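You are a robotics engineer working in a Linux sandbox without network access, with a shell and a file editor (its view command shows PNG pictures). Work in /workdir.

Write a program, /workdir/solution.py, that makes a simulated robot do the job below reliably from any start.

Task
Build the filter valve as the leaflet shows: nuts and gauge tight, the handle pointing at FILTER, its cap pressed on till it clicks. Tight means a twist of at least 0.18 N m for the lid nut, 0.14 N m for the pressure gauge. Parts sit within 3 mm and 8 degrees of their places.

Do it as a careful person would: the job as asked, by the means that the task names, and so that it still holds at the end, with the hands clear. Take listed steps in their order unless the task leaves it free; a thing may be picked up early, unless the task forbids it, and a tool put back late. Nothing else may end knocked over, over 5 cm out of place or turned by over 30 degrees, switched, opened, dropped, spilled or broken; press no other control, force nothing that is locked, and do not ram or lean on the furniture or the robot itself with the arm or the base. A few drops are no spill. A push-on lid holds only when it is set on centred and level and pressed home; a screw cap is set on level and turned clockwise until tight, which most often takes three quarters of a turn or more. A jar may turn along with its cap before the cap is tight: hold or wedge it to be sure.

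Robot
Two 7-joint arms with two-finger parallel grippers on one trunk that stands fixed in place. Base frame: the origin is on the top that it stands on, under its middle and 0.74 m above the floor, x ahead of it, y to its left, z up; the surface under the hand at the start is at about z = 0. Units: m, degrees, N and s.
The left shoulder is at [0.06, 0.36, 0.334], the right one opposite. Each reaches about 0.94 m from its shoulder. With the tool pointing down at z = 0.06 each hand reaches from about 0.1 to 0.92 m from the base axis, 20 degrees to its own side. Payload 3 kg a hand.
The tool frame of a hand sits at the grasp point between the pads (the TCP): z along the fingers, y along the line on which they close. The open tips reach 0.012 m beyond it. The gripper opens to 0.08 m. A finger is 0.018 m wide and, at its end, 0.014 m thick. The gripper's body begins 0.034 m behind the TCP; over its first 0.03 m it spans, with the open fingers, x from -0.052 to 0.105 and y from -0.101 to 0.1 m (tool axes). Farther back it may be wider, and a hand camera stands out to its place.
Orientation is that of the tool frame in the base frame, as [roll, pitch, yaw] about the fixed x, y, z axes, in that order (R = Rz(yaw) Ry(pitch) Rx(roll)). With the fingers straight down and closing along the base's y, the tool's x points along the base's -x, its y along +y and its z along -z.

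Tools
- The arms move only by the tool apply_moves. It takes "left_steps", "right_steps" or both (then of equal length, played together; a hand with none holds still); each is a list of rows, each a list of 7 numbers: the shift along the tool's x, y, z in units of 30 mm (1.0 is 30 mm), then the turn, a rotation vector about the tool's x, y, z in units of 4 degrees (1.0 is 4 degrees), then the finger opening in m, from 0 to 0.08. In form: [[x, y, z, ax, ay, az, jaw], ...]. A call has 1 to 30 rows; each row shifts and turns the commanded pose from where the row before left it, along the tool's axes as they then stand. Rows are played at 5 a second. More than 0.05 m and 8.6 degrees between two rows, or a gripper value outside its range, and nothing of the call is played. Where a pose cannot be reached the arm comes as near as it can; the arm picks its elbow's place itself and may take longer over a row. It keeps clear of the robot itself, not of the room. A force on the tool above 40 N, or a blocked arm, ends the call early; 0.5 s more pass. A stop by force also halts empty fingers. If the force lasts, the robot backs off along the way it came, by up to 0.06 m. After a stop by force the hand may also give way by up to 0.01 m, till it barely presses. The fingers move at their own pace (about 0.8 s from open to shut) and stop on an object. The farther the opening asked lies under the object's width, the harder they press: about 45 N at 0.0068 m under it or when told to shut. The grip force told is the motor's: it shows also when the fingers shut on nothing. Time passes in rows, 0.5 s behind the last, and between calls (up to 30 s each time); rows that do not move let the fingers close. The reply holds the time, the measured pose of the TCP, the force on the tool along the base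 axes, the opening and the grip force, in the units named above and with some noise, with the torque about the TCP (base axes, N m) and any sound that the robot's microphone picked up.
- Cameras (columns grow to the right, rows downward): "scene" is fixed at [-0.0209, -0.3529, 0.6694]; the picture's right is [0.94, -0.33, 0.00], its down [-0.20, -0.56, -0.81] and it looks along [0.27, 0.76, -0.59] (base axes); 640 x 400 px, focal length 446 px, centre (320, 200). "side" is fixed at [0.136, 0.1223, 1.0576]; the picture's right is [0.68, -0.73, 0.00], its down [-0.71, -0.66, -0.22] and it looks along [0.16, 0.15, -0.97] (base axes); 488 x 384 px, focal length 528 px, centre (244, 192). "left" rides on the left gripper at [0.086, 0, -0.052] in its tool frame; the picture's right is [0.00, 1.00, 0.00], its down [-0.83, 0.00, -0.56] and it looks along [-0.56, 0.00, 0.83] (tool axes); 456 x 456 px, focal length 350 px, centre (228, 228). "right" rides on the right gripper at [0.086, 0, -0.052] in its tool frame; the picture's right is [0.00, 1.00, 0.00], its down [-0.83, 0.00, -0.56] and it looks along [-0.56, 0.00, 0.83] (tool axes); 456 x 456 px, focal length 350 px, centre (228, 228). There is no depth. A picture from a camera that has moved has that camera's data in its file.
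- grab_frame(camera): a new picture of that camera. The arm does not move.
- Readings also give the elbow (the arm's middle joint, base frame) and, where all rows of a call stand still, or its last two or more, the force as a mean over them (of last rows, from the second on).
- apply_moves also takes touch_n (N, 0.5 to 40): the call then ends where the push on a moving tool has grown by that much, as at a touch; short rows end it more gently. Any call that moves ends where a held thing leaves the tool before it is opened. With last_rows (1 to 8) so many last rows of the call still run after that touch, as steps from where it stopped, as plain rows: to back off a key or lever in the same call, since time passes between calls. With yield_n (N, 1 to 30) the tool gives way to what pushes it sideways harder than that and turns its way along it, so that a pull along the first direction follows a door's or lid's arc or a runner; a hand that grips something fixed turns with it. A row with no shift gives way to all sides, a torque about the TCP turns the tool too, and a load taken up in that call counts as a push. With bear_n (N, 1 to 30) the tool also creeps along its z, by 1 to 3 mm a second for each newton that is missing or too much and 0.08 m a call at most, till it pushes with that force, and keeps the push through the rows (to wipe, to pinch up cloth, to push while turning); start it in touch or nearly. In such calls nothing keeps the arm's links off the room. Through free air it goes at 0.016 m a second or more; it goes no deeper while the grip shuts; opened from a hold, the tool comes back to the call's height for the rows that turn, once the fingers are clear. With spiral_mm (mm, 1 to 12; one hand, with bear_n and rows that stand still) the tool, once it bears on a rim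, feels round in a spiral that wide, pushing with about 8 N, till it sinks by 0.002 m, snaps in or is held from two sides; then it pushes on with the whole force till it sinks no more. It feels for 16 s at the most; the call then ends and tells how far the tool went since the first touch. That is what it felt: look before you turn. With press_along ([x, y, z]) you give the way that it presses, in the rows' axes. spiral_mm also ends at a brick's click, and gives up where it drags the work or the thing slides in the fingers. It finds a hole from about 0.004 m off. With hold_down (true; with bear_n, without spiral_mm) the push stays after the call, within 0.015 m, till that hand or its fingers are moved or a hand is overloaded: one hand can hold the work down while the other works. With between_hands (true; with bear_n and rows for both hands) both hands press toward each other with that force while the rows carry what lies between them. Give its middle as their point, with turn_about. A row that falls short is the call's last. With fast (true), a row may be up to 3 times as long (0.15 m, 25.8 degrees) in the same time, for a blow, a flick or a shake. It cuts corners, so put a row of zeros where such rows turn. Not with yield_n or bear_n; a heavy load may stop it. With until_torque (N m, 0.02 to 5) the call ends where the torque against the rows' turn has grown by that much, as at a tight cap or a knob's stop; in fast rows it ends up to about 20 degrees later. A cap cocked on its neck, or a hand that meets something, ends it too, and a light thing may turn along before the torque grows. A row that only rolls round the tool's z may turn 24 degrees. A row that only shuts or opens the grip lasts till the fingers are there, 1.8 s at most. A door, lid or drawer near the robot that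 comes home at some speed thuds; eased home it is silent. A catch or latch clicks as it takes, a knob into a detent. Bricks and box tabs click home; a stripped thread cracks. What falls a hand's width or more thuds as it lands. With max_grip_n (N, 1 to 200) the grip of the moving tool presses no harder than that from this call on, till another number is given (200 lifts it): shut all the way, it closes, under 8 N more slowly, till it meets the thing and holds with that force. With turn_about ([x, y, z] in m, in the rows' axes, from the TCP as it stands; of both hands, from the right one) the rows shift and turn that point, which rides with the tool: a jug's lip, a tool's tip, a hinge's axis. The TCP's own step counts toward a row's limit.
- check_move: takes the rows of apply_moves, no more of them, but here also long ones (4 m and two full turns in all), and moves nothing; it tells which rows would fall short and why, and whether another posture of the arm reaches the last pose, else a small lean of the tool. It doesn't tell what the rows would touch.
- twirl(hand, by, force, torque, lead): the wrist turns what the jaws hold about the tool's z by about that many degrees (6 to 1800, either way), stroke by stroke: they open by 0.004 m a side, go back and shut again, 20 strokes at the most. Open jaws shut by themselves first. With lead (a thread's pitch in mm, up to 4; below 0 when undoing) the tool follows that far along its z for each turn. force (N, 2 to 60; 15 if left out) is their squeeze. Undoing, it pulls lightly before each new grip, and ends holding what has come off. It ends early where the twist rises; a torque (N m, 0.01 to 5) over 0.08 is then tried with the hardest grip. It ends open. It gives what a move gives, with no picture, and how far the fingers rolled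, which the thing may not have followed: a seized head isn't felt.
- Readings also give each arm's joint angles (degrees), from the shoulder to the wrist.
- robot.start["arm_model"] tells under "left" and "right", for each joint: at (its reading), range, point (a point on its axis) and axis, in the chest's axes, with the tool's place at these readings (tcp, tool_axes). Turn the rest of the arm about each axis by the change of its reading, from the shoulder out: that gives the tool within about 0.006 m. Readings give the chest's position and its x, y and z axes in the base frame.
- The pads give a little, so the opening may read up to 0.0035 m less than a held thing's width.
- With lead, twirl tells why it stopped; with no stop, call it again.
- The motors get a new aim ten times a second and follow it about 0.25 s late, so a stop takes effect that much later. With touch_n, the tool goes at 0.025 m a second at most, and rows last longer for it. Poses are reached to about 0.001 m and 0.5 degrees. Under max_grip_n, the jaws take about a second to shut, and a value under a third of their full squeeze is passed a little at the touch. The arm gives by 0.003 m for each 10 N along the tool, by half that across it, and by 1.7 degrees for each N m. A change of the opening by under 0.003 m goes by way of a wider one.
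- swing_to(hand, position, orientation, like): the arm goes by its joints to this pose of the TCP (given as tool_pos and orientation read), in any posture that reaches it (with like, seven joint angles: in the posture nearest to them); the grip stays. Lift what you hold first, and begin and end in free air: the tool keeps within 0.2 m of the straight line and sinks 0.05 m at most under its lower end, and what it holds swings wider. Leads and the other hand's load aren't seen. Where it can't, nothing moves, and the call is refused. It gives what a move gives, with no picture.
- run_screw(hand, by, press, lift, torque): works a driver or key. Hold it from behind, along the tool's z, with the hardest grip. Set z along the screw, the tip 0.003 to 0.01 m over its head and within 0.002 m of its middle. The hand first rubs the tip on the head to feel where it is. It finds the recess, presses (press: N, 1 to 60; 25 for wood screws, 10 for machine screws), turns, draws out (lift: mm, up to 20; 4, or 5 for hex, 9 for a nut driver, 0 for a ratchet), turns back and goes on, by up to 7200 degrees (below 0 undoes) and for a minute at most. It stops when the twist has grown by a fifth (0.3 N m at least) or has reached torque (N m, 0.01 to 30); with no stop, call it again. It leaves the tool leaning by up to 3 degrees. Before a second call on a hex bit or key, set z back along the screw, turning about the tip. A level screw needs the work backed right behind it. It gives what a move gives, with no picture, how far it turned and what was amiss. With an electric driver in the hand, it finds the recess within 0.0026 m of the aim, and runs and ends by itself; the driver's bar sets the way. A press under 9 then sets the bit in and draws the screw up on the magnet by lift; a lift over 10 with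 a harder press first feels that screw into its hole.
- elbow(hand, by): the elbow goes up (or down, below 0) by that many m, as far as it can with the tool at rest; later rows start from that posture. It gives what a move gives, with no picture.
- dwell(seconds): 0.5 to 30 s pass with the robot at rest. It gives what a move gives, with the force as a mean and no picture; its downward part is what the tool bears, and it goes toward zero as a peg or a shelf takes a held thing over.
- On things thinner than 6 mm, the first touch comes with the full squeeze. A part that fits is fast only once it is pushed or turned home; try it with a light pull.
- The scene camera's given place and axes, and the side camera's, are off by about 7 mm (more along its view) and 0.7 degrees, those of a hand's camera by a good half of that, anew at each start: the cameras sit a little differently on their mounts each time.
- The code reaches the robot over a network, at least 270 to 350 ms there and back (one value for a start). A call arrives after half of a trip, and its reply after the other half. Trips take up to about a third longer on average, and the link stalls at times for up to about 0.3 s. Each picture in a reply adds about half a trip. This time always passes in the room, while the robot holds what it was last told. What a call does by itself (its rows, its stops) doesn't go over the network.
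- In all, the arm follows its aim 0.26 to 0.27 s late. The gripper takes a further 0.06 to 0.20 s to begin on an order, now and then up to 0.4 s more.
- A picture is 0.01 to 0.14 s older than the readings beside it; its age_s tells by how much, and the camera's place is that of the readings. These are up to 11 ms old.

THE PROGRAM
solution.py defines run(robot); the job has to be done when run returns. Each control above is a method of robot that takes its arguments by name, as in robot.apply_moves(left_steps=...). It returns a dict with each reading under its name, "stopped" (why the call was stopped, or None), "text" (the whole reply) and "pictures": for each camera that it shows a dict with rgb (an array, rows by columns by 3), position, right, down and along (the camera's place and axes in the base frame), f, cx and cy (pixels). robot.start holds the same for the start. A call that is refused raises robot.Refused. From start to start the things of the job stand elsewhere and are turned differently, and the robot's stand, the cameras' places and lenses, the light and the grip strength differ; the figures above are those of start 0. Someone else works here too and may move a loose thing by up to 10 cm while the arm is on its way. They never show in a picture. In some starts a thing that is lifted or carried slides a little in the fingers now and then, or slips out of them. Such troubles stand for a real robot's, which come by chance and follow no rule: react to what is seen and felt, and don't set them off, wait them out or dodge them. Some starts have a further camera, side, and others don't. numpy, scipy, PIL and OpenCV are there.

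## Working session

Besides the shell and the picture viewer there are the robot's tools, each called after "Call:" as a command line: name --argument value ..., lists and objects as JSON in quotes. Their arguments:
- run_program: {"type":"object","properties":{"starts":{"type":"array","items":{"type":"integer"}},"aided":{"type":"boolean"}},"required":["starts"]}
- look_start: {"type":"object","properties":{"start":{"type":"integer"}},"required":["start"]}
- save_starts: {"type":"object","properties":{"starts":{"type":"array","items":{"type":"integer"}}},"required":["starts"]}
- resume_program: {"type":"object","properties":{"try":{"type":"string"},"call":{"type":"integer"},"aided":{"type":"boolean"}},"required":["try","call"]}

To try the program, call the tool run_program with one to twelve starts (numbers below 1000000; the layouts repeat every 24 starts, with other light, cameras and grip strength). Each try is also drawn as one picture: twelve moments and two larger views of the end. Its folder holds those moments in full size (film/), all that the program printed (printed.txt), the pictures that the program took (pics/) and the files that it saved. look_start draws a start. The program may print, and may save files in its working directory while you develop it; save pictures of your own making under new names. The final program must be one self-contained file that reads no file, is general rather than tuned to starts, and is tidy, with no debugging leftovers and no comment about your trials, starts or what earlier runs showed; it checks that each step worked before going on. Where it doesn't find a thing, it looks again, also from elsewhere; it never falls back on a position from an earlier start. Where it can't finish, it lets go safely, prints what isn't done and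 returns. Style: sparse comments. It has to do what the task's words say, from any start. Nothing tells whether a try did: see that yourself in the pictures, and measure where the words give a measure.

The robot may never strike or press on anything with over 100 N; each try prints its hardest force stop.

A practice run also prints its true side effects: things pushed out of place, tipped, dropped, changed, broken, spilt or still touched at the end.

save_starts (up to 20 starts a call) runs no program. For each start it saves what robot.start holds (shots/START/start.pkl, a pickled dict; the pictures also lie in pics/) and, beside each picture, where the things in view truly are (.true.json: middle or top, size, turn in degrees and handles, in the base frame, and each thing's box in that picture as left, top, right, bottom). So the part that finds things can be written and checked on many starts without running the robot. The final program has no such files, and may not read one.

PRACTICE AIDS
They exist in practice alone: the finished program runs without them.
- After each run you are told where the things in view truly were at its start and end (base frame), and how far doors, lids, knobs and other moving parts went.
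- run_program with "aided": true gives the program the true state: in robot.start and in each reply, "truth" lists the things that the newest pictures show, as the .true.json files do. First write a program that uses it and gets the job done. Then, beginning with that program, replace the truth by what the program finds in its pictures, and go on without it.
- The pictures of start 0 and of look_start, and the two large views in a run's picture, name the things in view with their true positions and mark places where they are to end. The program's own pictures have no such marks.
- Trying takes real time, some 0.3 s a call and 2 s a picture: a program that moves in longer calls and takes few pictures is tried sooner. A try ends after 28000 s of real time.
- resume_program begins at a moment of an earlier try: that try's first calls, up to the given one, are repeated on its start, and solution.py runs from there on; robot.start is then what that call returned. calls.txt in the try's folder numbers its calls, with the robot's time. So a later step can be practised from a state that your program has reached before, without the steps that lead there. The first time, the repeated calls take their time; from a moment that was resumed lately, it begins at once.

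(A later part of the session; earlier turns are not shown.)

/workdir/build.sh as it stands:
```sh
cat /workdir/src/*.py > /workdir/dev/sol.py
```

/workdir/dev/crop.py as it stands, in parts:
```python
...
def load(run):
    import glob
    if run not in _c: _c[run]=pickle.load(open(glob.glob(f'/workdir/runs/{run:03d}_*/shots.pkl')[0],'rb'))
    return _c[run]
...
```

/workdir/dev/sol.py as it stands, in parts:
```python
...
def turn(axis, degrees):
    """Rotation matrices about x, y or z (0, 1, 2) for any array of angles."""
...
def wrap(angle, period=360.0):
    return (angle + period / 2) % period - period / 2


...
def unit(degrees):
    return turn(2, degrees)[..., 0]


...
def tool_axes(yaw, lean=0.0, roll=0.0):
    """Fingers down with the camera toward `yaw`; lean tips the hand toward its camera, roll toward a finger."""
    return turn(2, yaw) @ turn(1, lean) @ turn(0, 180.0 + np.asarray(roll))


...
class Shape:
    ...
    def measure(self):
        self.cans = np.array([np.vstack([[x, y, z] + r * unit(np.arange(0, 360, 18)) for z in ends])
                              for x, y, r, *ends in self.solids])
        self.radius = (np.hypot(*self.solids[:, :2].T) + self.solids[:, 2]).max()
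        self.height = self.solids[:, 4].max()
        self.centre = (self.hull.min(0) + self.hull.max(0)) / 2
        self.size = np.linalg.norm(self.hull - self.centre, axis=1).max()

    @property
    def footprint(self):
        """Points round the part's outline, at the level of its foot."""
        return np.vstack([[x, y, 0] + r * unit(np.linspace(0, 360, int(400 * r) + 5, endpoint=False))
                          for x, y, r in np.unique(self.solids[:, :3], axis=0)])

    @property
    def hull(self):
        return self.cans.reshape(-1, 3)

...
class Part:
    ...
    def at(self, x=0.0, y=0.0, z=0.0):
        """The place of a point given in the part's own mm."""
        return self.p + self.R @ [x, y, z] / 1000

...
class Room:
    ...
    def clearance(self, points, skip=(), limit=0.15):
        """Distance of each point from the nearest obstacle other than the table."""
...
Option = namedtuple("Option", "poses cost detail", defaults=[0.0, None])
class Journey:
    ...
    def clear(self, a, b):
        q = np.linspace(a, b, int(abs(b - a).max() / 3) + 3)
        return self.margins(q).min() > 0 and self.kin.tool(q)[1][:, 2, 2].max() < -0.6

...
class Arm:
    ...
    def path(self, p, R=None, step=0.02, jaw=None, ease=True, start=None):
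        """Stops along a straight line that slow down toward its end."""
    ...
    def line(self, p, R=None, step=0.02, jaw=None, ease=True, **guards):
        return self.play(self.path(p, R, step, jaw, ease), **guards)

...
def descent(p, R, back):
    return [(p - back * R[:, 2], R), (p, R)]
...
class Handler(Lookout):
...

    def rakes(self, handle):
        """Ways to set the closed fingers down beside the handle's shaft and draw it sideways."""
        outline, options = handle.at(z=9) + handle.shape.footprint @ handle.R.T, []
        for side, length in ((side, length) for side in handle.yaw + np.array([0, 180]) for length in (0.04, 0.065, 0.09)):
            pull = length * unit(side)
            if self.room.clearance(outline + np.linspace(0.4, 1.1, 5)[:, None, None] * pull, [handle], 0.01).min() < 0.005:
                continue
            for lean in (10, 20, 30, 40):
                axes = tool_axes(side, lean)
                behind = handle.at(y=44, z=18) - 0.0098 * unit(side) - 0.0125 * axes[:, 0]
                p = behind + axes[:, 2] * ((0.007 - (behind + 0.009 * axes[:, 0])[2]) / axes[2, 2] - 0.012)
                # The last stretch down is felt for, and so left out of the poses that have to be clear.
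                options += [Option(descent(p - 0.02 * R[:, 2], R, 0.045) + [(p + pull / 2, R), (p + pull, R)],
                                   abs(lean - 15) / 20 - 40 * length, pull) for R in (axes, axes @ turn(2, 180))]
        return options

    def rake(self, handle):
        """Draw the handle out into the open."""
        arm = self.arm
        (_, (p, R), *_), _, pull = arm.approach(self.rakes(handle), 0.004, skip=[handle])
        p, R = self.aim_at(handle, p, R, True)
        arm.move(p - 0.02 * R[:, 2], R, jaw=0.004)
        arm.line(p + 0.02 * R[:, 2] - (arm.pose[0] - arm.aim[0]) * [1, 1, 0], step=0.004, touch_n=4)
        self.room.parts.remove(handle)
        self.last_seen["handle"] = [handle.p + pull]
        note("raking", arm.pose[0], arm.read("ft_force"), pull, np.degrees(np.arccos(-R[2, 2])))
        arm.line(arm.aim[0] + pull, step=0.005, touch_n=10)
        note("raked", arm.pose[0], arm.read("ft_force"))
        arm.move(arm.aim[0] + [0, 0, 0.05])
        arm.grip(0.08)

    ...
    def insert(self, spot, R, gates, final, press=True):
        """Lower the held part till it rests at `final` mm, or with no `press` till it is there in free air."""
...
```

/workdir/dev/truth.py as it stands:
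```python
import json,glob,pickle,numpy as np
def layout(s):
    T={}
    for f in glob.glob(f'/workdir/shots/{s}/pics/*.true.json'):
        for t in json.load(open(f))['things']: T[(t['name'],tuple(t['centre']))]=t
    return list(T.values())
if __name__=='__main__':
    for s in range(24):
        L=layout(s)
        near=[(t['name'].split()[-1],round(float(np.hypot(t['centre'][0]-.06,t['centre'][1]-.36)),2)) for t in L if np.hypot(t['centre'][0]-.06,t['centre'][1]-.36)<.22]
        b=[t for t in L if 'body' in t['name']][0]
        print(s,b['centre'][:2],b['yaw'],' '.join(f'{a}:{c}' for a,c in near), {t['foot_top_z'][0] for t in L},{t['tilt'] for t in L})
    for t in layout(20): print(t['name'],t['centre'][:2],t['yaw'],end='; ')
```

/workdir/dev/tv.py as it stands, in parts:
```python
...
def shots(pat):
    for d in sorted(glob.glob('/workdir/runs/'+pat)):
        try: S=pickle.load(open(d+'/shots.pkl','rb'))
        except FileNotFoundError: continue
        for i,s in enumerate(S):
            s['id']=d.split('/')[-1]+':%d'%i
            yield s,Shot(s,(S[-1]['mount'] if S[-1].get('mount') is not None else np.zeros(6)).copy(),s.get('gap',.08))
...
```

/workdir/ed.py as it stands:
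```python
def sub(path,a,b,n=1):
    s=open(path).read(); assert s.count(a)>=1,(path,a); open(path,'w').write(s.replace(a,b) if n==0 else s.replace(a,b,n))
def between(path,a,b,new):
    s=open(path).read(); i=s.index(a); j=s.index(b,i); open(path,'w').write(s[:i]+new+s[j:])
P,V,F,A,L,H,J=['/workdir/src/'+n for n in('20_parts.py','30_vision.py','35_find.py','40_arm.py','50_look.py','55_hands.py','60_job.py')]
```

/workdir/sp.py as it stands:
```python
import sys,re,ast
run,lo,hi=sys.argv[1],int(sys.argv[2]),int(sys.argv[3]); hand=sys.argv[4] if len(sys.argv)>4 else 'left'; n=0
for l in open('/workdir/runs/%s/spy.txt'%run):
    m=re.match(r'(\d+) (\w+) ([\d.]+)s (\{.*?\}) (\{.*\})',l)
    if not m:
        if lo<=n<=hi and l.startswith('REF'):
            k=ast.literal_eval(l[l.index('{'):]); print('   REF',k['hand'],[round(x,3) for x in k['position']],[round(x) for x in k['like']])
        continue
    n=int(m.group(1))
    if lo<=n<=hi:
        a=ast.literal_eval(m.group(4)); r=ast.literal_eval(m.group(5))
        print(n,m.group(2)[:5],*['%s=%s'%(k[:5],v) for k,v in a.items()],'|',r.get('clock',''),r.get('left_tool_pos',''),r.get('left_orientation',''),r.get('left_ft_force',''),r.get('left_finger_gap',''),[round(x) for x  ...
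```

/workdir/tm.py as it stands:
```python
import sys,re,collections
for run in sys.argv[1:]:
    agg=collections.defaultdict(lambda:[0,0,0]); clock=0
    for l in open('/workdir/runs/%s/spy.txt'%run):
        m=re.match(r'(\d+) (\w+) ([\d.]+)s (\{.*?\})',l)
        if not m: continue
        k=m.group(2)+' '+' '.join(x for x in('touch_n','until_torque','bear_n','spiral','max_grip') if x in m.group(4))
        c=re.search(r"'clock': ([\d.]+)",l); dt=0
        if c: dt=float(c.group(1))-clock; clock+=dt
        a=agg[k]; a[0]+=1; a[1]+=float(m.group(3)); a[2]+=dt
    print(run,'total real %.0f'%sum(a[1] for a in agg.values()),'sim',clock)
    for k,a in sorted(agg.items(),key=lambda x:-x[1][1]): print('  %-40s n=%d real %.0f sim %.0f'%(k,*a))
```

Call:
run_program --starts '[37,43,35,41,63,25]' --aided true

```text
start 37: the program ran to its end; ended at 2508 s after 1334 calls; force stops 0; side effects: none; picture: runs/031_start37/film.png
truly, at the start (base frame, m): filter valve body middle [0.371, 0.57, 0.041], turned -90.0 degrees; spider gasket middle [0.139, 0.517, 0.009], turned 0.0 degrees; valve rotor middle [0.241, 0.142, 0.05], turned 118.0 degrees; spring seat middle [0.522, 0.675, 0.004], turned 77.0 degrees; spring seat middle [0.347, 0.782, 0.004], turned 32.0 degrees; valve spring middle [0.228, 0.457, 0.01], turned -47.0 degrees; valve lid middle [0.415, 0.206, 0.028], turned 92.0 degrees; thrust collar middle [0.218, 0.368, 0.004], turned -123.0 degrees; valve handle middle [0.524, 0.482, 0.009], turned 169.0 degrees; lid nut middle [0.31, 0.431, 0.008], turned 93.0 degrees; lid nut middle [0.388, 0.443, 0.008], turned -61.0 degrees; lid nut middle [0.464, 0.423, 0.008], turned 166.0 degrees; lid nut middle [0.398, 0.381, 0.008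], turned -80.0 degrees; stem cap middle [0.215, 0.739, 0.006], turned 177.0 degrees; pressure gauge middle [0.485, 0.738, 0.015], turned 101.0 degrees; carton of backwash hose middle [0.655, -0.05, 0.04], turned -92.0 degrees
truly, at the end (base frame, m): filter valve body middle [0.224, 0.728, 0.041], turned -90.0 degrees; spider gasket middle [0.139, 0.517, 0.009], turned 0.0 degrees; valve rotor middle [0.253, -0.009, 0.026], turned -131.0 degrees; spring seat middle [0.522, 0.675, 0.004], turned 77.0 degrees; spring seat middle [0.347, 0.782, 0.004], turned 32.0 degrees; valve spring middle [0.228, 0.457, 0.01], turned -47.0 degrees; valve lid middle [0.415, 0.206, 0.028], turned 92.0 degrees; thrust collar middle [0.218, 0.368, 0.004], turned -123.0 degrees; valve handle middle [0.456, 0.537, 0.009], turned 154.0 degrees; lid nut middle [0.31, 0.431, 0.008], turned 93.0 degrees; lid nut middle [0.388, 0.443, 0.008], turned -61.0 degrees; lid nut middle [0.461, 0.422, 0.008], turned 170.0 degrees; lid nut middle [0.398, 0.381, 0.008], turned -80.0 degrees; stem cap middle [0.167, 0.764, 0.006], turned 175.0 degrees; pressure gauge middle [0.485, 0.738, 0.015], turned 101.0 degrees; yellow brush ring middle [0.26, -0.25, 0.009], turned -68.0 degrees

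start 43: the program ran to its end; ended at 323 s after 165 calls; force stops 0; side effects: none; picture: runs/031_start43/film.png
truly, at the start (base frame, m): filter valve body middle [0.321, 0.52, 0.041], turned -90.0 degrees; spider gasket middle [0.114, 0.657, 0.009], turned -6.0 degrees; valve rotor middle [0.077, 0.14, 0.05], turned 9.0 degrees; spring seat middle [0.236, 0.689, 0.004], turned -178.0 degrees; spring seat middle [0.312, 0.722, 0.004], turned 85.0 degrees; valve spring middle [0.209, 0.162, 0.01], turned -19.0 degrees; valve lid middle [0.407, 0.151, 0.028], turned -94.0 degrees; thrust collar middle [0.195, 0.238, 0.004], turned -29.0 degrees; valve handle middle [0.467, 0.39, 0.009], turned 172.0 degrees; lid nut middle [0.307, 0.383, 0.008], turned -161.0 degrees; lid nut middle [0.229, 0.315, 0.008], turned -54.0 degrees; lid nut middle [0.371, 0.367, 0.008], turned -45.0 degrees; lid nut middle [0.298, 0.332, 0.008], turned -7.0 degrees; stem cap middle [0.133, 0.453, 0.006], turned 153.0 degrees; pressure gauge middle [0.42, 0.675, 0.015], turned -2.0 degrees; carton of backwash hose middle [0.605, -0.1, 0.04], turned -92.0 degrees
truly, at the end (base frame, m): filter valve body middle [0.321, 0.52, 0.041], turned -90.0 degrees; spider gasket middle [0.114, 0.657, 0.009], turned -6.0 degrees; valve rotor middle [0.37, -0.058, 0.05], turned 73.0 degrees; spring seat middle [0.236, 0.689, 0.004], turned -178.0 degrees; spring seat middle [0.312, 0.722, 0.004], turned 85.0 degrees; valve spring middle [0.209, 0.162, 0.01], turned -19.0 degrees; valve lid middle [0.407, 0.151, 0.028], turned -94.0 degrees; thrust collar middle [0.195, 0.238, 0.004], turned -29.0 degrees; valve handle middle [0.224, -0.025, 0.009], turned 160.0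 degrees; lid nut middle [0.307, 0.383, 0.008], turned -161.0 degrees; lid nut middle [0.229, 0.315, 0.008], turned -54.0 degrees; lid nut middle [0.371, 0.367, 0.008], turned -45.0 degrees; lid nut middle [0.298, 0.332, 0.008], turned -7.0 degrees; stem cap middle [0.133, 0.453, 0.006], turned 153.0 degrees; pressure gauge middle [0.42, 0.675, 0.015], turned -2.0 degrees; carton of backwash hose middle [0.605, -0.1, 0.04], turned -92.0 degrees

start 35: the program ran to its end; ended at 327 s after 164 calls; force stops 0; side effects: none; picture: runs/031_start35/film.png
truly, at the start (base frame, m): filter valve body middle [0.371, 0.27, 0.041], turned -90.0 degrees; spider gasket middle [0.261, 0.081, 0.009], turned -142.0 degrees; valve rotor middle [0.197, -0.09, 0.05], turned 10.0 degrees; spring seat middle [0.292, 0.434, 0.004], turned 45.0 degrees; spring seat middle [0.221, 0.388, 0.004], turned 51.0 degrees; valve spring middle [0.395, -0.039, 0.01], turned -19.0 degrees; valve lid middle [0.463, -0.175, 0.028], turned 179.0 degrees; thrust collar middle [0.128, 0.072, 0.004], turned -80.0 degrees; valve handle middle [0.516, 0.143, 0.009], turned 172.0 degrees; lid nut middle [0.384, 0.142, 0.008], turned 41.0 degrees; lid nut middle [0.391, 0.093, 0.008], turned -97.0 degrees; lid nut middle [0.445, 0.111, 0.008], turned -73.0 degrees; lid nut middle [0.471, -0.009, 0.008], turned -128.0 degrees; stem cap middle [0.121, 0.256, 0.006], turned 106.0 degrees; pressure gauge middle [0.482, 0.432, 0.015], turned 158.0 degrees; filter valve leaflet middle [0.664, 0.1, 0.133], turned -90.0 degrees
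truly, at the end (base frame, m): filter valve body middle [0.371, 0.27, 0.041], turned -90.0 degrees; spider gasket middle [0.261, 0.081, 0.009], turned -142.0 degrees; valve rotor middle [0.268, 0.621, 0.05], turned 52.0 degrees; spring seat middle [0.292, 0.434, 0.004], turned 45.0 degrees; spring seat middle [0.221, 0.388, 0.004], turned 51.0 degrees; valve spring middle [0.395, -0.039, 0.01], turned -19.0 degrees; valve lid middle [0.463, -0.175, 0.028], turned 179.0 degrees; thrust collar middle [0.128, 0.072, 0.004], turned -80.0 degrees; valve handle middle [0.44, 0.025, 0.009], turned 160.0 degrees; lid nut middle [0.384, 0.142, 0.008], turned 41.0 degrees; lid nut middle [0.391, 0.093, 0.008], turned -97.0 degrees; lid nut middle [0.445, 0.111, 0.008], turned -73.0 degrees; lid nut middle [0.448, -0.059, 0.008], turned -139.0 degrees; stem cap middle [0.121, 0.256, 0.006], turned 106.0 degrees; pressure gauge middle [0.482, 0.432, 0.015], turned 158.0 degrees; carton of filter cartridges middle [0.655, 0.51, 0.06], turned -87.0 degrees

start 41: the program ran to its end; ended at 256 s after 135 calls; force stops 0; side effects: none; picture: runs/031_start41/film.png
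truly, at the start (base frame, m): filter valve body middle [0.362, 0.592, 0.041], turned -94.0 degrees; spider gasket middle [0.281, 0.372, 0.009], turned -98.0 degrees; valve rotor middle [0.261, 0.098, 0.05], turned 111.0 degrees; spring seat middle [0.15, 0.625, 0.004], turned 32.0 degrees; spring seat middle [0.138, 0.451, 0.004], turned 132.0 degrees; valve spring middle [0.331, 0.221, 0.01], turned -81.0 degrees; valve lid middle [0.483, 0.229, 0.028], turned 86.0 degrees; thrust collar middle [0.179, 0.326, 0.004], turned 73.0 degrees; valve handle middle [0.534, 0.403, 0.009], turned 179.0 degrees; lid nut middle [0.375, 0.43, 0.008], turned -42.0 degrees; lid nut middle [0.375, 0.366, 0.008], turned -90.0 degrees; lid nut middle [0.448, 0.42, 0.008], turned -116.0 degrees; lid nut middle [0.442, 0.358, 0.008], turned 17.0 degrees; stem cap middle [0.217, 0.529, 0.006], turned -53.0 degrees; pressure gauge middle [0.39, 0.751, 0.015], turned 108.0 degrees; carton of backwash hose middle [0.655, -0.05, 0.04], turned -92.0 degrees
truly, at the end (base frame, m): filter valve body middle [0.362, 0.592, 0.041], turned -94.0 degrees; spider gasket middle [0.281, 0.372, 0.009], turned -98.0 degrees; valve rotor middle [0.261, 0.098, 0.05], turned 111.0 degrees; spring seat middle [0.15, 0.625, 0.004], turned 32.0 degrees; spring seat middle [0.138, 0.451, 0.004], turned 132.0 degrees; valve spring middle [0.331, 0.221, 0.01], turned -81.0 degrees; valve lid middle [0.483, 0.229, 0.028], turned 86.0 degrees; thrust collar middle [0.179, 0.326, 0.004], turned 73.0 degrees; valve handle middle [0.449, 0.407, 0.009], turned 178.0 degrees; lid nut middle [0.375, 0.43, 0.008], turned -42.0 degrees; lid nut middle [0.375, 0.366, 0.008], turned -90.0 degrees; lid nut middle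 [0.417, 0.413, 0.008], turned -107.0 degrees; lid nut middle [0.425, 0.358, 0.008], turned 16.0 degrees; stem cap middle [0.217, 0.529, 0.006], turned -53.0 degrees; pressure gauge middle [0.39, 0.751, 0.015], turned 108.0 degrees; filter valve leaflet middle [0.664, 0.4, 0.133], turned -90.0 degrees

start 63: the program ran to its end; ended at 202 s after 108 calls; force stops 0; side effects: none; picture: runs/031_start63/film.png
truly, at the start (base frame, m): filter valve body middle [0.282, 0.623, 0.041], turned -91.0 degrees; spider gasket middle [0.225, 0.431, 0.009], turned -82.0 degrees; valve rotor middle [0.205, 0.191, 0.05], turned 166.0 degrees; spring seat middle [0.117, 0.693, 0.004], turned -34.0 degrees; spring seat middle [0.363, 0.783, 0.004], turned 28.0 degrees; valve spring middle [0.031, 0.469, 0.01], turned 91.0 degrees; valve lid middle [0.395, 0.172, 0.028], turned -85.0 degrees; thrust collar middle [0.089, 0.566, 0.004], turned -164.0 degrees; valve handle middle [0.455, 0.435, 0.009], turned 159.0 degrees; lid nut middle [0.326, 0.448, 0.008], turned -114.0 degrees; lid nut middle [0.343, 0.393, 0.008], turned -94.0 degrees; lid nut middle [0.467, 0.534, 0.008], turned -101.0 degrees; lid nut middle [0.388, 0.45, 0.008], turned -100.0 degrees; stem cap middle [0.092, 0.637, 0.006], turned 29.0 degrees; pressure gauge middle [0.446, 0.77, 0.015], turned 56.0 degrees; carton of backwash hose middle [0.605, 0.0, 0.04], turned -92.0 degrees
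truly, at the end (base frame, m): filter valve body middle [0.282, 0.623, 0.041], turned -91.0 degrees; spider gasket middle [0.225, 0.431, 0.009], turned -82.0 degrees; valve rotor middle [0.205, 0.191, 0.05], turned 166.0 degrees; spring seat middle [0.117, 0.693, 0.004], turned -34.0 degrees; spring seat middle [0.363, 0.783, 0.004], turned 28.0 degrees; valve spring middle [0.031, 0.469, 0.01], turned 91.0 degrees; valve lid middle [0.395, 0.172, 0.028], turned -85.0 degrees; thrust collar middle [0.089, 0.566, 0.004], turned -164.0 degrees; valve handle middle [0.214, 0.021, 0.009], turned 40.0 degrees; lid nut middle [0.326, 0.448, 0.008], turned -114.0 degrees; lid nut middle [0.342, 0.391, 0.008], turned -94.0 degrees; lid nut middle [0.467, 0.534, 0.008], turned -101.0 degrees; lid nut middle [0.349, 0.466, 0.008], turned -113.0 degrees; stem cap middle [0.092, 0.637, 0.006], turned 29.0 degrees; pressure gauge middle [0.446, 0.77, 0.015], turned 56.0 degrees; blue brush ring middle [0.31, -0.2, 0.009], turned -57.0 degrees

start 25: the program ran to its end; ended at 171 s after 91 calls; force stops 0; side effects: none; picture: runs/031_start25/film.png
truly, at the start (base frame, m): filter valve body middle [0.308, 0.571, 0.041], turned -89.0 degrees; spider gasket middle [0.208, 0.39, 0.009], turned -70.0 degrees; valve rotor middle [0.151, 0.222, 0.05], turned 158.0 degrees; spring seat middle [0.253, 0.714, 0.004], turned -30.0 degrees; spring seat middle [0.065, 0.475, 0.004], turned 63.0 degrees; valve spring middle [0.32, 0.262, 0.01], turned -100.0 degrees; valve lid middle [0.346, 0.15, 0.028], turned -93.0 degrees; thrust collar middle [0.106, 0.596, 0.004], turned -129.0 degrees; valve handle middle [0.459, 0.357, 0.009], turned 1.0 degrees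; lid nut middle [0.469, 0.499, 0.008], turned -29.0 degrees; lid nut middle [0.307, 0.393, 0.008], turned -96.0 degrees; lid nut middle [0.385, 0.391, 0.008], turned 165.0 degrees; lid nut middle [0.451, 0.449, 0.008], turned -82.0 degrees; stem cap middle [0.238, 0.776, 0.006], turned 81.0 degrees; pressure gauge middle [0.426, 0.771, 0.015], turned -137.0 degrees; carton of backwash hose middle [0.605, -0.05, 0.04], turned -92.0 degrees
truly, at the end (base frame, m): filter valve body middle [0.308, 0.571, 0.041], turned -89.0 degrees; spider gasket middle [0.208, 0.39, 0.009], turned -70.0 degrees; valve rotor middle [0.151, 0.222, 0.05], turned 158.0 degrees; spring seat middle [0.253, 0.714, 0.004], turned -30.0 degrees; spring seat middle [0.065, 0.475, 0.004], turned 63.0 degrees; valve spring middle [0.32, 0.262, 0.01], turned -100.0 degrees; valve lid middle [0.346, 0.15, 0.028], turned -93.0 degrees; thrust collar middle [0.106, 0.596, 0.004], turned -129.0 degrees; valve handle middle [0.372, 0.355, 0.009], turned 1.0 degrees; lid nut middle [0.469, 0.499, 0.008], turned -29.0 degrees; lid nut middle [0.307, 0.393, 0.008], turned -96.0 degrees; lid nut middle [0.349, 0.39, 0.008], turned 163.0 degrees; lid nut middle [0.451, 0.449, 0.008], turned -82.0 degrees; stem cap middle [0.238, 0.776, 0.006], turned 81.0 degrees; pressure gauge middle [0.426, 0.771, 0.015], turned -137.0 degrees; filter valve leaflet middle [0.611, 0.375, 0.133], turned -91.0 degrees
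```

```bash
cd /workdir; for s in 43 35 41 63 25; do echo == $s; grep -v "hold\|  turned\|slid\|body\|refused\|calibr" runs/031_start$s/log.txt | cut -c1-170; done
```

```text
== 43
#47/11 ===== 0 handle 76.2
#47/11 TRUTH [0.467, 0.39, 0.009] tilt 0 yaw 172.0;
#51/12 located handle [0.471 0.417 0] 171.9 0.847 moved [-0.488 1.1] -0.0809
#53/12 raking [0.486 0.369 0.0213] [0.1 0.8 0.1] [-0.0396 0.00558 0] 10.0
#54/12 raked [0.446 0.375 0.0206] [-0.2 -0.4 0.1]
#70/16 inspected handle [0.437 0.423 0.009] 3 edges 0.927
#75/17 located handle [0.437 0.423 0] 167.9 0.825 moved [-0.415 0.334] 0.158
#78/17 gripped handle False 29.6 [37.2] [-0.4 -0.1 0.7] tilt 40.0
#87/17 put down handle [232.3 0.791 0.3] 1
#94/18 located handle [0.232 0.000421 0] 159.9 0.947 moved [-0.0196 -0.369] -0.128
#97/18 gripped handle True 29.7 [37.2] [-0.4 0.4 -0.1] tilt 0
#101/19 put down handle [232.4 -0.232 0.7] 1
#103/19 TRUTH [0.224, -0.025, 0.009] tilt 0 yaw 160.0;
#103/19 ===== 0 rotor 190.6
#108/20 located rotor [0.0777 0.139 0] 8.9 0.601 moved [0.201 0.498] 0.00836
#111/20 gripped rotor False 15.1 [37.1] [-0.3 0.3 0.2] tilt 40.0
#136/24 inspected rotor [0.369 -0.118 0.0503] 3 edges 0.113
#136/24   outlines [0.373 -0.0882 0.0276] axis [0.108 0.876 -0.469] 0.873
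#136/24 TRUTH [0.373, -0.088, 0.025] tilt 118 yaw 57.0;
#136/24 TRUTH [0.373, -0.088, 0.025] tilt 118 yaw 57.0;
#144/24 gripped rotor False 15.6 [36.4] [0.4 -1.1 0.2] tilt 50.0
#150/24 put down rotor [376.3 -48.7 14.1] 0.951
#165/28 inspected rotor [0.371 -0.0576 0.0503] 3 edges 0.63
#165/28 TRUTH [0.37, -0.058, 0.05] tilt 0 yaw 73.0;
#165/28 RESULT rotor [0.37 -0.0587 0] [0 0 1.0]
#165/28 real time 266.4
== 35
#48/11 ===== 0 handle 77.0
#48/11 TRUTH [0.516, 0.143, 0.009] tilt 0 yaw 172.0;
#53/12 located handle [0.52 0.169 0] 171.7 0.939 moved [0.368 0.766] 0.0583
#55/12 raking [0.535 0.123 0.0209] [-0.4 0.4 -0.1] [-0.0396 0.00583 0] 10.0
#56/12 raked [0.495 0.129 0.0203] [-0.3 -0.1 -0.5]
#70/16 inspected handle [0.484 0.174 0.009] 3 edges 0.963
#74/17 located handle [0.484 0.175 0] 169.7 0.836 moved [0.00707 0.352] 0.107
#77/17 gripped handle False 29.9 [39.0] [-0.9 0.8 1.9] tilt 40.0
#82/17 put down handle [448.5 47.5 0.0957] 1
#89/18 located handle [0.448 0.0493 0] 160.3 0.725 moved [-0.563 1.8] 0.256
#92/18 gripped handle True 29.4 [38.8] [0.2 -0.5 0] tilt 0
#96/19 put down handle [448.7 49.1 0.0989] 1
#98/19 TRUTH [0.44, 0.025, 0.009] tilt 0 yaw 160.0;
#98/19 ===== 0 rotor 182.1
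#103/20 located rotor [0.197 -0.0904 0] 9.9 0.614 moved [-0.571 0.116] 0.419
#106/20 gripped rotor False 15.3 [38.8] [0.2 0.1 -0.1] tilt 40.0
#134/24 inspected rotor [0.206 0.625 0.0503] 3 edges 0.125
#134/24   outlines [0.236 0.618 0.0276] axis [0.86 -0.199 -0.469] 0.919
#134/24 TRUTH [0.236, 0.618, 0.026] tilt 118 yaw -65.0;
#134/24 TRUTH [0.236, 0.618, 0.026] tilt 118 yaw -65.0;
#141/24 gripped rotor False 15.4 [38.9] [0.3 1.8 -0.2] tilt 50.0
#148/24 put down rotor [279.7 624.0 16.2] 0.952
#163/28 inspected rotor [0.269 0.621 0.0503] 3 edges 0.771
#163/28 TRUTH [0.268, 0.621, 0.05] tilt 0 yaw 52.0;
#163/28 RESULT rotor [0.268 0.62 0] [0 0 1.0]
#163/28 real time 262.9
== 41
#49/11 ===== 0 handle 80.9
#49/11 TRUTH [0.534, 0.403, 0.009] tilt 0 yaw 179.0;
#56/12 located handle [0.534 0.431 0] 179.3 0.877 moved [-0.339 1.2] -0.0371
#58/12 raking [0.556 0.387 0.0214] [-0.8 -0.5 -0.2] [-0.09 0.00104 0] 30.0
#60/12 raked [0.466 0.388 0.0221] [1.2 -0.1 3.4]
#76/16 inspected handle [0.449 0.435 0.009] 3 edges 0.886
#81/17 located handle [0.449 0.435 0] 178.6 0.95 moved [-0.193 0.352] 0.121
#83/17 TROUBLE take handle the fingers met something
#98/21 inspected handle [0.449 0.435 0.009] 3 edges 0.873
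#102/22 located handle [0.449 0.434 0] 178.5 0.975 moved [0.0853 -0.0188] 0.0698
#104/22 TROUBLE take handle the fingers met something
#119/26 inspected handle [0.449 0.435 0.009] 3 edges 0.902
#126/27 located handle [0.449 0.434 0] 178.5 0.927 moved [0.169 -0.186] 0.0879
#129/27 gripped handle True 29.9 [22.0] [-0.5 0.5 -0.5] tilt 0
#133/28 put down handle [449.3 434.4 0.1] 1
#135/28 TRUTH [0.449, 0.407, 0.009] tilt 0 yaw 178.0;
#135/28 real time 184.9
== 63
#48/11 ===== 0 handle 78.4
#48/11 TRUTH [0.455, 0.435, 0.009] tilt 0 yaw 159.0;
#53/12 located handle [0.465 0.461 0] 158.7 0.936 moved [-0.807 0.428] 0.0677
#55/12 raking [0.471 0.412 0.0217] [1.0 -0.8 -0.5] [-0.0838 0.0328 0] 20.0
#57/12 raked [0.385 0.445 0.0196] [0.8 0.7 0.9]
#73/16 inspected handle [0.384 0.492 0.009] 3 edges 0.896
#78/17 located handle [0.384 0.492 0] 158.1 0.883 moved [-0.117 -0.306] -0.0516
#81/17 gripped handle False 29.5 [32.0] [-0.8 0.1 0.8] tilt 30.0
#90/17 put down handle [231.8 0.293 0.101] 1
#99/18 located handle [0.232 0.000199 0] 40.1 0.934 moved [-0.0309 -0.0943] 0.199
#102/18 gripped handle True 29.5 [32.3] [0.2 -0.4 -0.4] tilt 0
#106/19 put down handle [231.0 -0.0352 0.202] 1.0
#108/19 TRUTH [0.214, 0.021, 0.009] tilt 0 yaw 40.0;
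#108/19 real time 148.9
== 25
#49/12 ===== 0 handle 84.0
#49/12 TRUTH [0.459, 0.357, 0.009] tilt 0 yaw 1.0;
#55/13 located handle [0.459 0.33 0] 0.927 0.898 moved [-0.558 0.737] -0.145
#57/13 raking [0.48 0.374 0.0212] [-0.6 0.2 0.6] [-0.09 -0.00168 0] 20.0
#59/13 raked [0.39 0.373 0.0217] [0.1 -0.5 0.3]
#76/17 inspected handle [0.373 0.326 0.009] 3 edges 0.942
#82/18 located handle [0.373 0.327 0] 1.5 0.889 moved [-0.0208 0.0158] 0.0995
#85/18 gripped handle True 29.8 [39.1] [0.2 0.7 0.5] tilt 0
#89/19 put down handle [372.5 326.8 0.298] 1.0
#91/19 TRUTH [0.372, 0.355, 0.009] tilt 0 yaw 1.0;
#91/19 real time 115.3
```

```bash
cd /workdir; grep -v "hold\|  turned\|slid\|refused" runs/031_start37/log.txt | cut -c1-170 | head -60;  grep -c inspected runs/031_start37/log.txt; grep "TROUBLE\|RESULT\|real" runs/031_start37/log.txt | cut -c1-200
```

```text
#47/11 calibrated [-0.265 -2.8 3.0 -0.243 -0.00735 -0.159] [0.38 0.57 0] -90.0 0.816
#50/12 ===== 0 handle 85.1
#50/12 TRUTH [0.524, 0.482, 0.009] tilt 0 yaw 169.0;
#55/13 located handle [0.529 0.508 0] 169.1 0.959 moved [-0.764 -0.344] 0.1
#57/13 raking [0.542 0.46 0.0214] [-0.3 0.6 -0.4] [-0.0393 0.00763 0] 20.0
#58/13 raked [0.503 0.468 0.0216] [-0.3 0.3 0.4]
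#73/17 inspected handle [0.495 0.516 0.009] 3 edges 0.946
#78/18 located handle [0.495 0.516 0] 168.4 0.971 moved [0.182 0.0773] -0.109
#80/18 raking [0.465 0.477 0.0205] [-0.1 0 0.3] [0.0637 -0.013 0] 10.0
#81/18 raked [0.528 0.464 0.0203] [-1.0 -0.1 -0.1]
#95/22 inspected handle [0.552 0.506 0.009] 3 edges 0.915
#100/23 located handle [0.552 0.506 0] 175.7 0.861 moved [-0.0783 0.415] 0.0875
#102/23 raking [0.569 0.461 0.0365] [0 -0.8 -0.3] [-0.0399 0.00304 0] 10.0
#103/23 raked [0.528 0.464 0.0367] [0.5 0.9 -0.5]
#117/27 inspected handle [0.552 0.506 0.009] 3 edges 0.962
#122/28 located handle [0.552 0.506 0] 175.6 0.898 moved [-0.0367 0.158] -0.00318
#124/28 raking [0.569 0.461 0.0354] [-0.3 0.7 0.4] [-0.0399 0.00303 0] 10.0
#125/28 raked [0.528 0.464 0.0353] [-0.9 0.6 -0.1]
#139/32 inspected handle [0.552 0.506 0.009] 3 edges 0.96
#144/33 located handle [0.552 0.506 0] 175.6 0.85 moved [0.0236 0.299] -0.0358
#146/33 raking [0.569 0.461 0.0351] [-0.4 -0.4 1.3] [-0.0399 0.00304 0] 10.0
#147/33 raked [0.528 0.465 0.0344] [0.3 -0.6 0.5]
#161/37 inspected handle [0.552 0.506 0.009] 3 edges 0.962
#166/38 located handle [0.552 0.506 0] 175.6 0.867 moved [-0.282 0.198] -0.0358
#168/38 raking [0.569 0.462 0.0343] [-0.5 0.8 0.6] [-0.0399 0.00304 0] 10.0
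#169/38 raked [0.528 0.463 0.034] [0 -0.4 0.5]
#183/42 inspected handle [0.552 0.506 0.009] 3 edges 0.944
#188/43 located handle [0.552 0.506 0] 175.7 0.86 moved [-0.0313 0.177] -0.00925
#190/43 raking [0.569 0.461 0.0327] [0.1 -0.4 -0.1] [-0.0399 0.00301 0] 10.0
#191/43 raked [0.529 0.463 0.032] [0.5 -0.2 -0.4]
#205/47 inspected handle [0.552 0.506 0.009] 3 edges 0.963
#210/48 located handle [0.552 0.506 0] 175.7 0.914 moved [-0.403 0.366] 0.012
#212/48 raking [0.568 0.461 0.031] [0 0.4 0.8] [-0.0399 0.00303 0] 10.0
#213/48 raked [0.529 0.463 0.0316] [0.4 0.3 2.3]
#215/48 TROUBLE take handle the handle cannot be taken upright
#230/52 inspected handle [0.529 0.507 0.009] 3 edges 0.94
#236/53 located handle [0.528 0.508 0] 171.8 0.902 moved [-0.0399 0.43] 0.0122
#238/53 raking [0.543 0.461 0.0218] [0.4 -0.7 -0.2] [-0.0396 0.00573 0] 20.0
#239/53 raked [0.504 0.467 0.0213] [0 1.0 -1.3]
#253/57 inspected handle [0.493 0.513 0.009] 3 edges 0.962
#257/58 located handle [0.493 0.514 0] 171.4 0.922 moved [0.276 0.152] -0.0386
#259/58 raking [0.465 0.473 0.0204] [0.6 -0.1 0.6] [0.0643 -0.0097 0] 10.0
#260/58 raked [0.529 0.464 0.0199] [-0.5 0 0.1]
#275/62 inspected handle [0.553 0.506 0.009] 3 edges 0.96
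#280/63 located handle [0.553 0.506 0] 174.7 0.896 moved [-0.239 0.162] 0.0223
#282/63 raking [0.568 0.46 0.0313] [-1.2 -0.1 0.6] [-0.0398 0.00371 0] 10.0
#283/63 raked [0.528 0.465 0.0319] [-0.4 0.3 0.3]
#297/67 inspected handle [0.53 0.509 0.009] 3 edges 0.971
#303/68 located handle [0.53 0.509 0] 173.6 0.954 moved [0.159 0.0618] -0.0112
#305/68 raking [0.547 0.463 0.0209] [-0.7 -0.1 0] [-0.0398 0.00443 0] 20.0
#306/68 raked [0.508 0.467 0.0211] [0.5 0 -0.5]
#320/72 inspected handle [0.496 0.514 0.009] 3 edges 0.957
#324/73 located handle [0.496 0.514 0] 171.7 0.946 moved [0.11 0.305] -0.056
#326/73 raking [0.469 0.473 0.0201] [-0.5 0 0.4] [0.0643 -0.00934 0] 10.0
#327/73 raked [0.532 0.464 0.0202] [-0.8 -0.4 0.2]
#342/77 inspected handle [0.556 0.506 0.009] 3 edges 0.953
#347/78 located handle [0.555 0.507 0] 173.5 0.907 moved [-0.07 0.215] 0.0496
#349/78 raking [0.571 0.461 0.0355] [-0.6 0.5 0] [-0.0397 0.00455 0] 10.0
#350/78 raked [0.531 0.465 0.0355] [-0.8 -1.3 0.4]
#364/82 inspected handle [0.556 0.506 0.009] 3 edges 0.918
53
#215/48 TROUBLE take handle the handle cannot be taken upright
#396/88 TROUBLE take handle the handle cannot be taken upright
#576/128 TROUBLE take handle the handle cannot be taken upright
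#757/168 TROUBLE take handle the handle cannot be taken upright
#948/208 TROUBLE take handle the handle cannot be taken upright
#1147/248 TROUBLE take handle the handle cannot be taken upright
#1262/272 TROUBLE take handle the handle cannot be reached
#1332/282 TROUBLE-TEST rotor the arm was stopped on its way
#1334/282 real time 3379.3
```

```bash
cd /workdir; grep -v "hold\|  turned\|slid\|refused" runs/031_start37/log.txt | cut -c1-170 | tail -26; python sp.py 031_start37 1326 1334 | cut -c1-250; python - <<'EOF'
import sys; sys.path.insert(0,'dev')
from fake import *
J,n,truth,_=pickle.load(open('/workdir/runs/031_start37/ck_0.pkl','rb'))
for p in J.room.parts: print(p.kind,p.p.round(3),round(p.score,2))
S=pickle.load(open('/workdir/runs/031_start37/shots.pkl','rb')); last=None
for k,s in enumerate(S):
    c=[t['centre'] for t in s['truth'] or [] if t['name']=='stem cap']
    if c and c!=last: print(k,s['tag'],c); last=c
EOF
```

```text
#1221/263 raking [0.548 0.476 0.0222] [0.6 -0.3 0.2] [-0.0371 0.015 0] 20.0
#1222/263 raked [0.511 0.491 0.0213] [0.5 -1.9 1.1]
#1236/267 inspected handle [0.513 0.54 0.009] 3 edges 0.973
#1243/268 located handle [0.513 0.54 0] 157.0 0.855 moved [0.237 0.0849] 0.0178
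#1245/268 raking [0.476 0.508 0.0225] [-0.4 -0.6 0.1] [0.0368 -0.0156 0] 30.0
#1246/268 raked [0.512 0.492 0.0217] [-0.6 0.5 0.7]
#1262/272 inspected handle [0.545 0.527 0.009] 3 edges 0.967
#1262/272 TROUBLE take handle the handle cannot be reached
#1268/273 body [-0.965 -0.0806] -0.0754 0.726
#1271/273 gripped the body 6.9 goal [0.232 0.728 0.026] -90.0
#1275/273 put down body [232.3 728.0 2.6] 1
#1279/274 body [0.862 -0.0487] 0.171 0.726
#1284/275 located handle [0.545 0.528 0] 158.6 0.897 moved [0.149 0.196] -3.12e-06
#1286/275 raking [0.55 0.479 0.0207] [-0.7 -0.5 -0.3] [-0.0838 0.0328 0] 10.0
#1288/275 raked [0.466 0.511 0.0205] [-0.7 0.2 -0.6]
#1302/279 inspected handle [0.469 0.561 0.009] 3 edges 0.951
#1306/280 located handle [0.469 0.561 0] 153.9 0.946 moved [0.11 -0.105] -0.0101
#1309/280 gripped handle True 29.8 [20.7] [-0.6 0.1 0.6] tilt 0
#1313/281 put down handle [468.3 561.0 -0.202] 1
#1315/281 TRUTH [0.456, 0.537, 0.009] tilt 0 yaw 154.0;
#1315/281 ===== 0 rotor 2471.7
#1321/282 located rotor [0.241 0.142 0] 117.9 0.584 moved [-0.615 0.188] -0.171
#1324/282 gripped rotor False 15.6 [21.4] [0 -0.5 -0.2] tilt 40.0
#1332/282    >> heard thud
#1332/282 TROUBLE-TEST rotor the arm was stopped on its way
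#1334/282 real time 3379.3
1326 swing hand=left | 2492.9 [0.1973, 0.1864, 0.1369] [-179.4, -38.4, 92.5] [-0.7, -0.9, -1.5] 0.0156 [24, -14, 41, 165, -7, 61, -21] 
1327 swing hand=left | 2495.1 [0.2132, 0.0833, 0.1866] [-178.5, -37.4, 23.6] [-0.2, 0.8, -1.5] 0.0156 [26, -32, 57, 167, -14, 42, -68] 
1328 swing hand=left | 2497.4 [0.2234, -0.0104, 0.2486] [-179.7, -24.9, -10.5] [0.5, 0.2, -1.4] 0.0156 [27, -31, 48, 160, 2, 30, -118] 
1329 swing hand=left | 2498.9 [0.2322, 0.0002, 0.2001] [179.9, -0.2, -0.1] [0.6, -0.3, -0.9] 0.0156 [30, -16, 36, 155, 14, 39, -126] 
1330 check left_=2 |      [] 
1331 apply left_=10 | 2502.1 [0.2316, -0.0002, 0.19] [-179.8, 32.0, 0.0] [0.2, -0.1, -1.8] 0.0156 [29, -1, 25, 142, 30, 62, -145] 
1332 apply left_=10 | 2504.7 [0.2334, 0.0001, 0.1054] [-179.0, 63.1, 0.7] [0.4, -0.8, 0.9] 0.0001 [24, 28, 22, 128, 32, 77, -154] stopped in row 9 (left hand): the held thing left the tool; the commanded pose is now the  heardthud
1333 apply left_=3 | 2506.2 [0.2332, 0.0001, 0.1055] [-179.2, 63.0, 0.5] [0.7, 0.7, 0.0] 0.0001 [24, 28, 22, 128, 32, 77, -154] 
1334 apply left_=2 max_g=200 | 2508.3 [0.2332, 0.0001, 0.1054] [-179.2, 63.0, 0.5] [-0.9, 0.3, -0.3] 0.0801 [24, 28, 22, 128, 32, 77, -154] 
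body [0.38 0.57 0.  ] 0.83
gasket [0.139 0.517 0.   ] 0.98
collar [0.219 0.368 0.   ] 0.95
cap [0.215 0.739 0.   ] 0.93
seat [0.348 0.782 0.   ] 0.92
rotor [0.242 0.142 0.   ] 0.84
spring [0.23  0.458 0.   ] 0.83
seat [0.523 0.674 0.   ] 0.83
nut [0.388 0.443 0.   ] 0.73
nut [0.399 0.381 0.   ] 0.72
nut [0.465 0.423 0.   ] 0.72
nut [0.311 0.431 0.   ] 0.71
handle [0.53  0.508 0.   ] 0.69
gauge [0.485 0.738 0.   ] 0.68
lid [0.42  0.206 0.   ] 0.65
0 8 view [[0.215, 0.739, 0.006]]
274 1279 move_body [[0.167, 0.764, 0.006]]
```

```bash
cd /workdir; for d in runs/030_* runs/031_*; do echo $d $(stat -c '%w' $d/log.txt | cut -c12-19) $(stat -c '%y' $d/log.txt | cut -c12-19) $(tail -1 $d/log.txt); done; python tm.py 030_start32 2>/dev/null | head -20; cat > e.py <<'EOF'
from ed import *
between(P,'''        """Points round the part's outline''','''    @property
    def hull''','''        """Points round and within the part's outline, at the level of its foot."""
        return np.vstack([[x, y, 0] + r * unit(np.linspace(0, 360, int(400 * r) + 5, endpoint=False))
                          for x, y, outer in np.unique(self.solids[:, :3], axis=0) for r in np.arange(outer, 0.004, -0.024)]
                         + [np.zeros(3)])

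''')
between(H,'''    def rakes(self''','''    def rake(self''','''    def rakes(self, handle):
        """Ways to set the closed fingers down behind the handle's shaft and draw it away from the back of the table."""
        outline, options = handle.at(z=9) + handle.shape.footprint @ handle.R.T, []
        side = 180 + wrap(handle.yaw, 180)
        if self.room.clearance(handle.at(z=45) - 0.1 * unit(side), self.room.parts) > 0.02:
            return options
        for length in (0.04, 0.065, 0.09):
            pull = length * unit(side)
            if self.room.clearance(outline + np.linspace(0.4, 1.1, 5)[:, None, None] * pull, [handle], 0.01).min() < 0.005:
                continue
            for lean in (10, 20, 30, 40):
                axes = tool_axes(side, lean)
                behind = handle.at(y=44, z=18) - 0.0098 * unit(side) - 0.0125 * axes[:, 0]
                p = behind + axes[:, 2] * ((0.007 - (behind + 0.009 * axes[:, 0])[2]) / axes[2, 2] - 0.012)
                # The last stretch down is felt for, and so left out of the poses that have to be clear.
                options += [Option(descent(p - 0.02 * R[:, 2], R, 0.045) + [(p + pull / 2, R), (p + pull, R)],
                                   abs(lean - 15) / 20 - 40 * length, pull) for R in (axes, axes @ turn(2, 180))]
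        return options

''')
sub(H,'''        arm.line(p + 0.02 * R[:, 2] - (arm.pose''','''        perched = arm.line(p + 0.02 * R[:, 2] - (arm.pose''')
sub(H,'''        arm.line(arm.aim[0] + pull, step=0.005, touch_n=10)
''','''        arm.line(arm.aim[0] + pull, step=0.0031, ease=False, **({"bear_n": 4} if perched else {"touch_n": 10}))
''')
EOF
python e.py && sh build.sh; grep -n footprint src/*.py | cut -c1-170
```

```text
runs/030_start25 04:44:19 04:49:56 #266/40 real time 336.6
runs/030_start32 04:44:06 05:36:17 #751/96 real time 3130.6
runs/030_start41 04:44:06 04:50:30 #316/50 real time 383.9
runs/030_start57 04:44:19 05:36:59 #915/120 real time 3160.3
runs/030_start63 04:44:05 05:46:55 #930/108 real time 3770.1
runs/030_start71 04:44:05 05:42:12 #843/93 real time 3486.9
runs/031_start25 05:54:23 05:56:18 #91/19 real time 115.3
runs/031_start35 05:54:23 05:58:46 #163/28 real time 262.9
runs/031_start37 05:54:23 06:50:43 #1334/282 real time 3379.3
runs/031_start41 05:54:35 05:57:40 #135/28 real time 184.9
runs/031_start43 05:54:23 05:58:50 #165/28 real time 266.4
runs/031_start63 05:54:34 05:57:03 #108/19 real time 148.9
030_start32 total real 3023 sim 1561.9
  apply_moves until_torque max_grip        n=29 real 835 sim 235
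  apply_moves                              n=165 real 823 sim 372
  swing_to                                 n=206 real 517 sim 504
  apply_moves touch_n                      n=103 real 384 sim 266
  apply_moves max_grip                     n=103 real 316 sim 176
  grab_frame                               n=97 real 111 sim 0
  check_move                               n=44 real 31 sim 0
  apply_moves bear_n                       n=4 real 8 sim 9
src/20_parts.py:31:    def footprint(self):
src/55_hands.py:103:        self.arm.load, self.arm.upward = offset + part.shape.footprint @ axes.T, axes[:, 2]
src/55_hands.py:110:        outline, options = handle.at(z=9) + handle.shape.footprint @ handle.R.T, []
src/60_job.py:52:        body, base, foot = self.body, self.arm.kin.shoulder * [1, 1, 0], self.body.shape.footprint
src/60_job.py:69:        outline = places[:, None] + body.shape.footprint @ turn(2, yaws).transpose(0, 2, 1)
```

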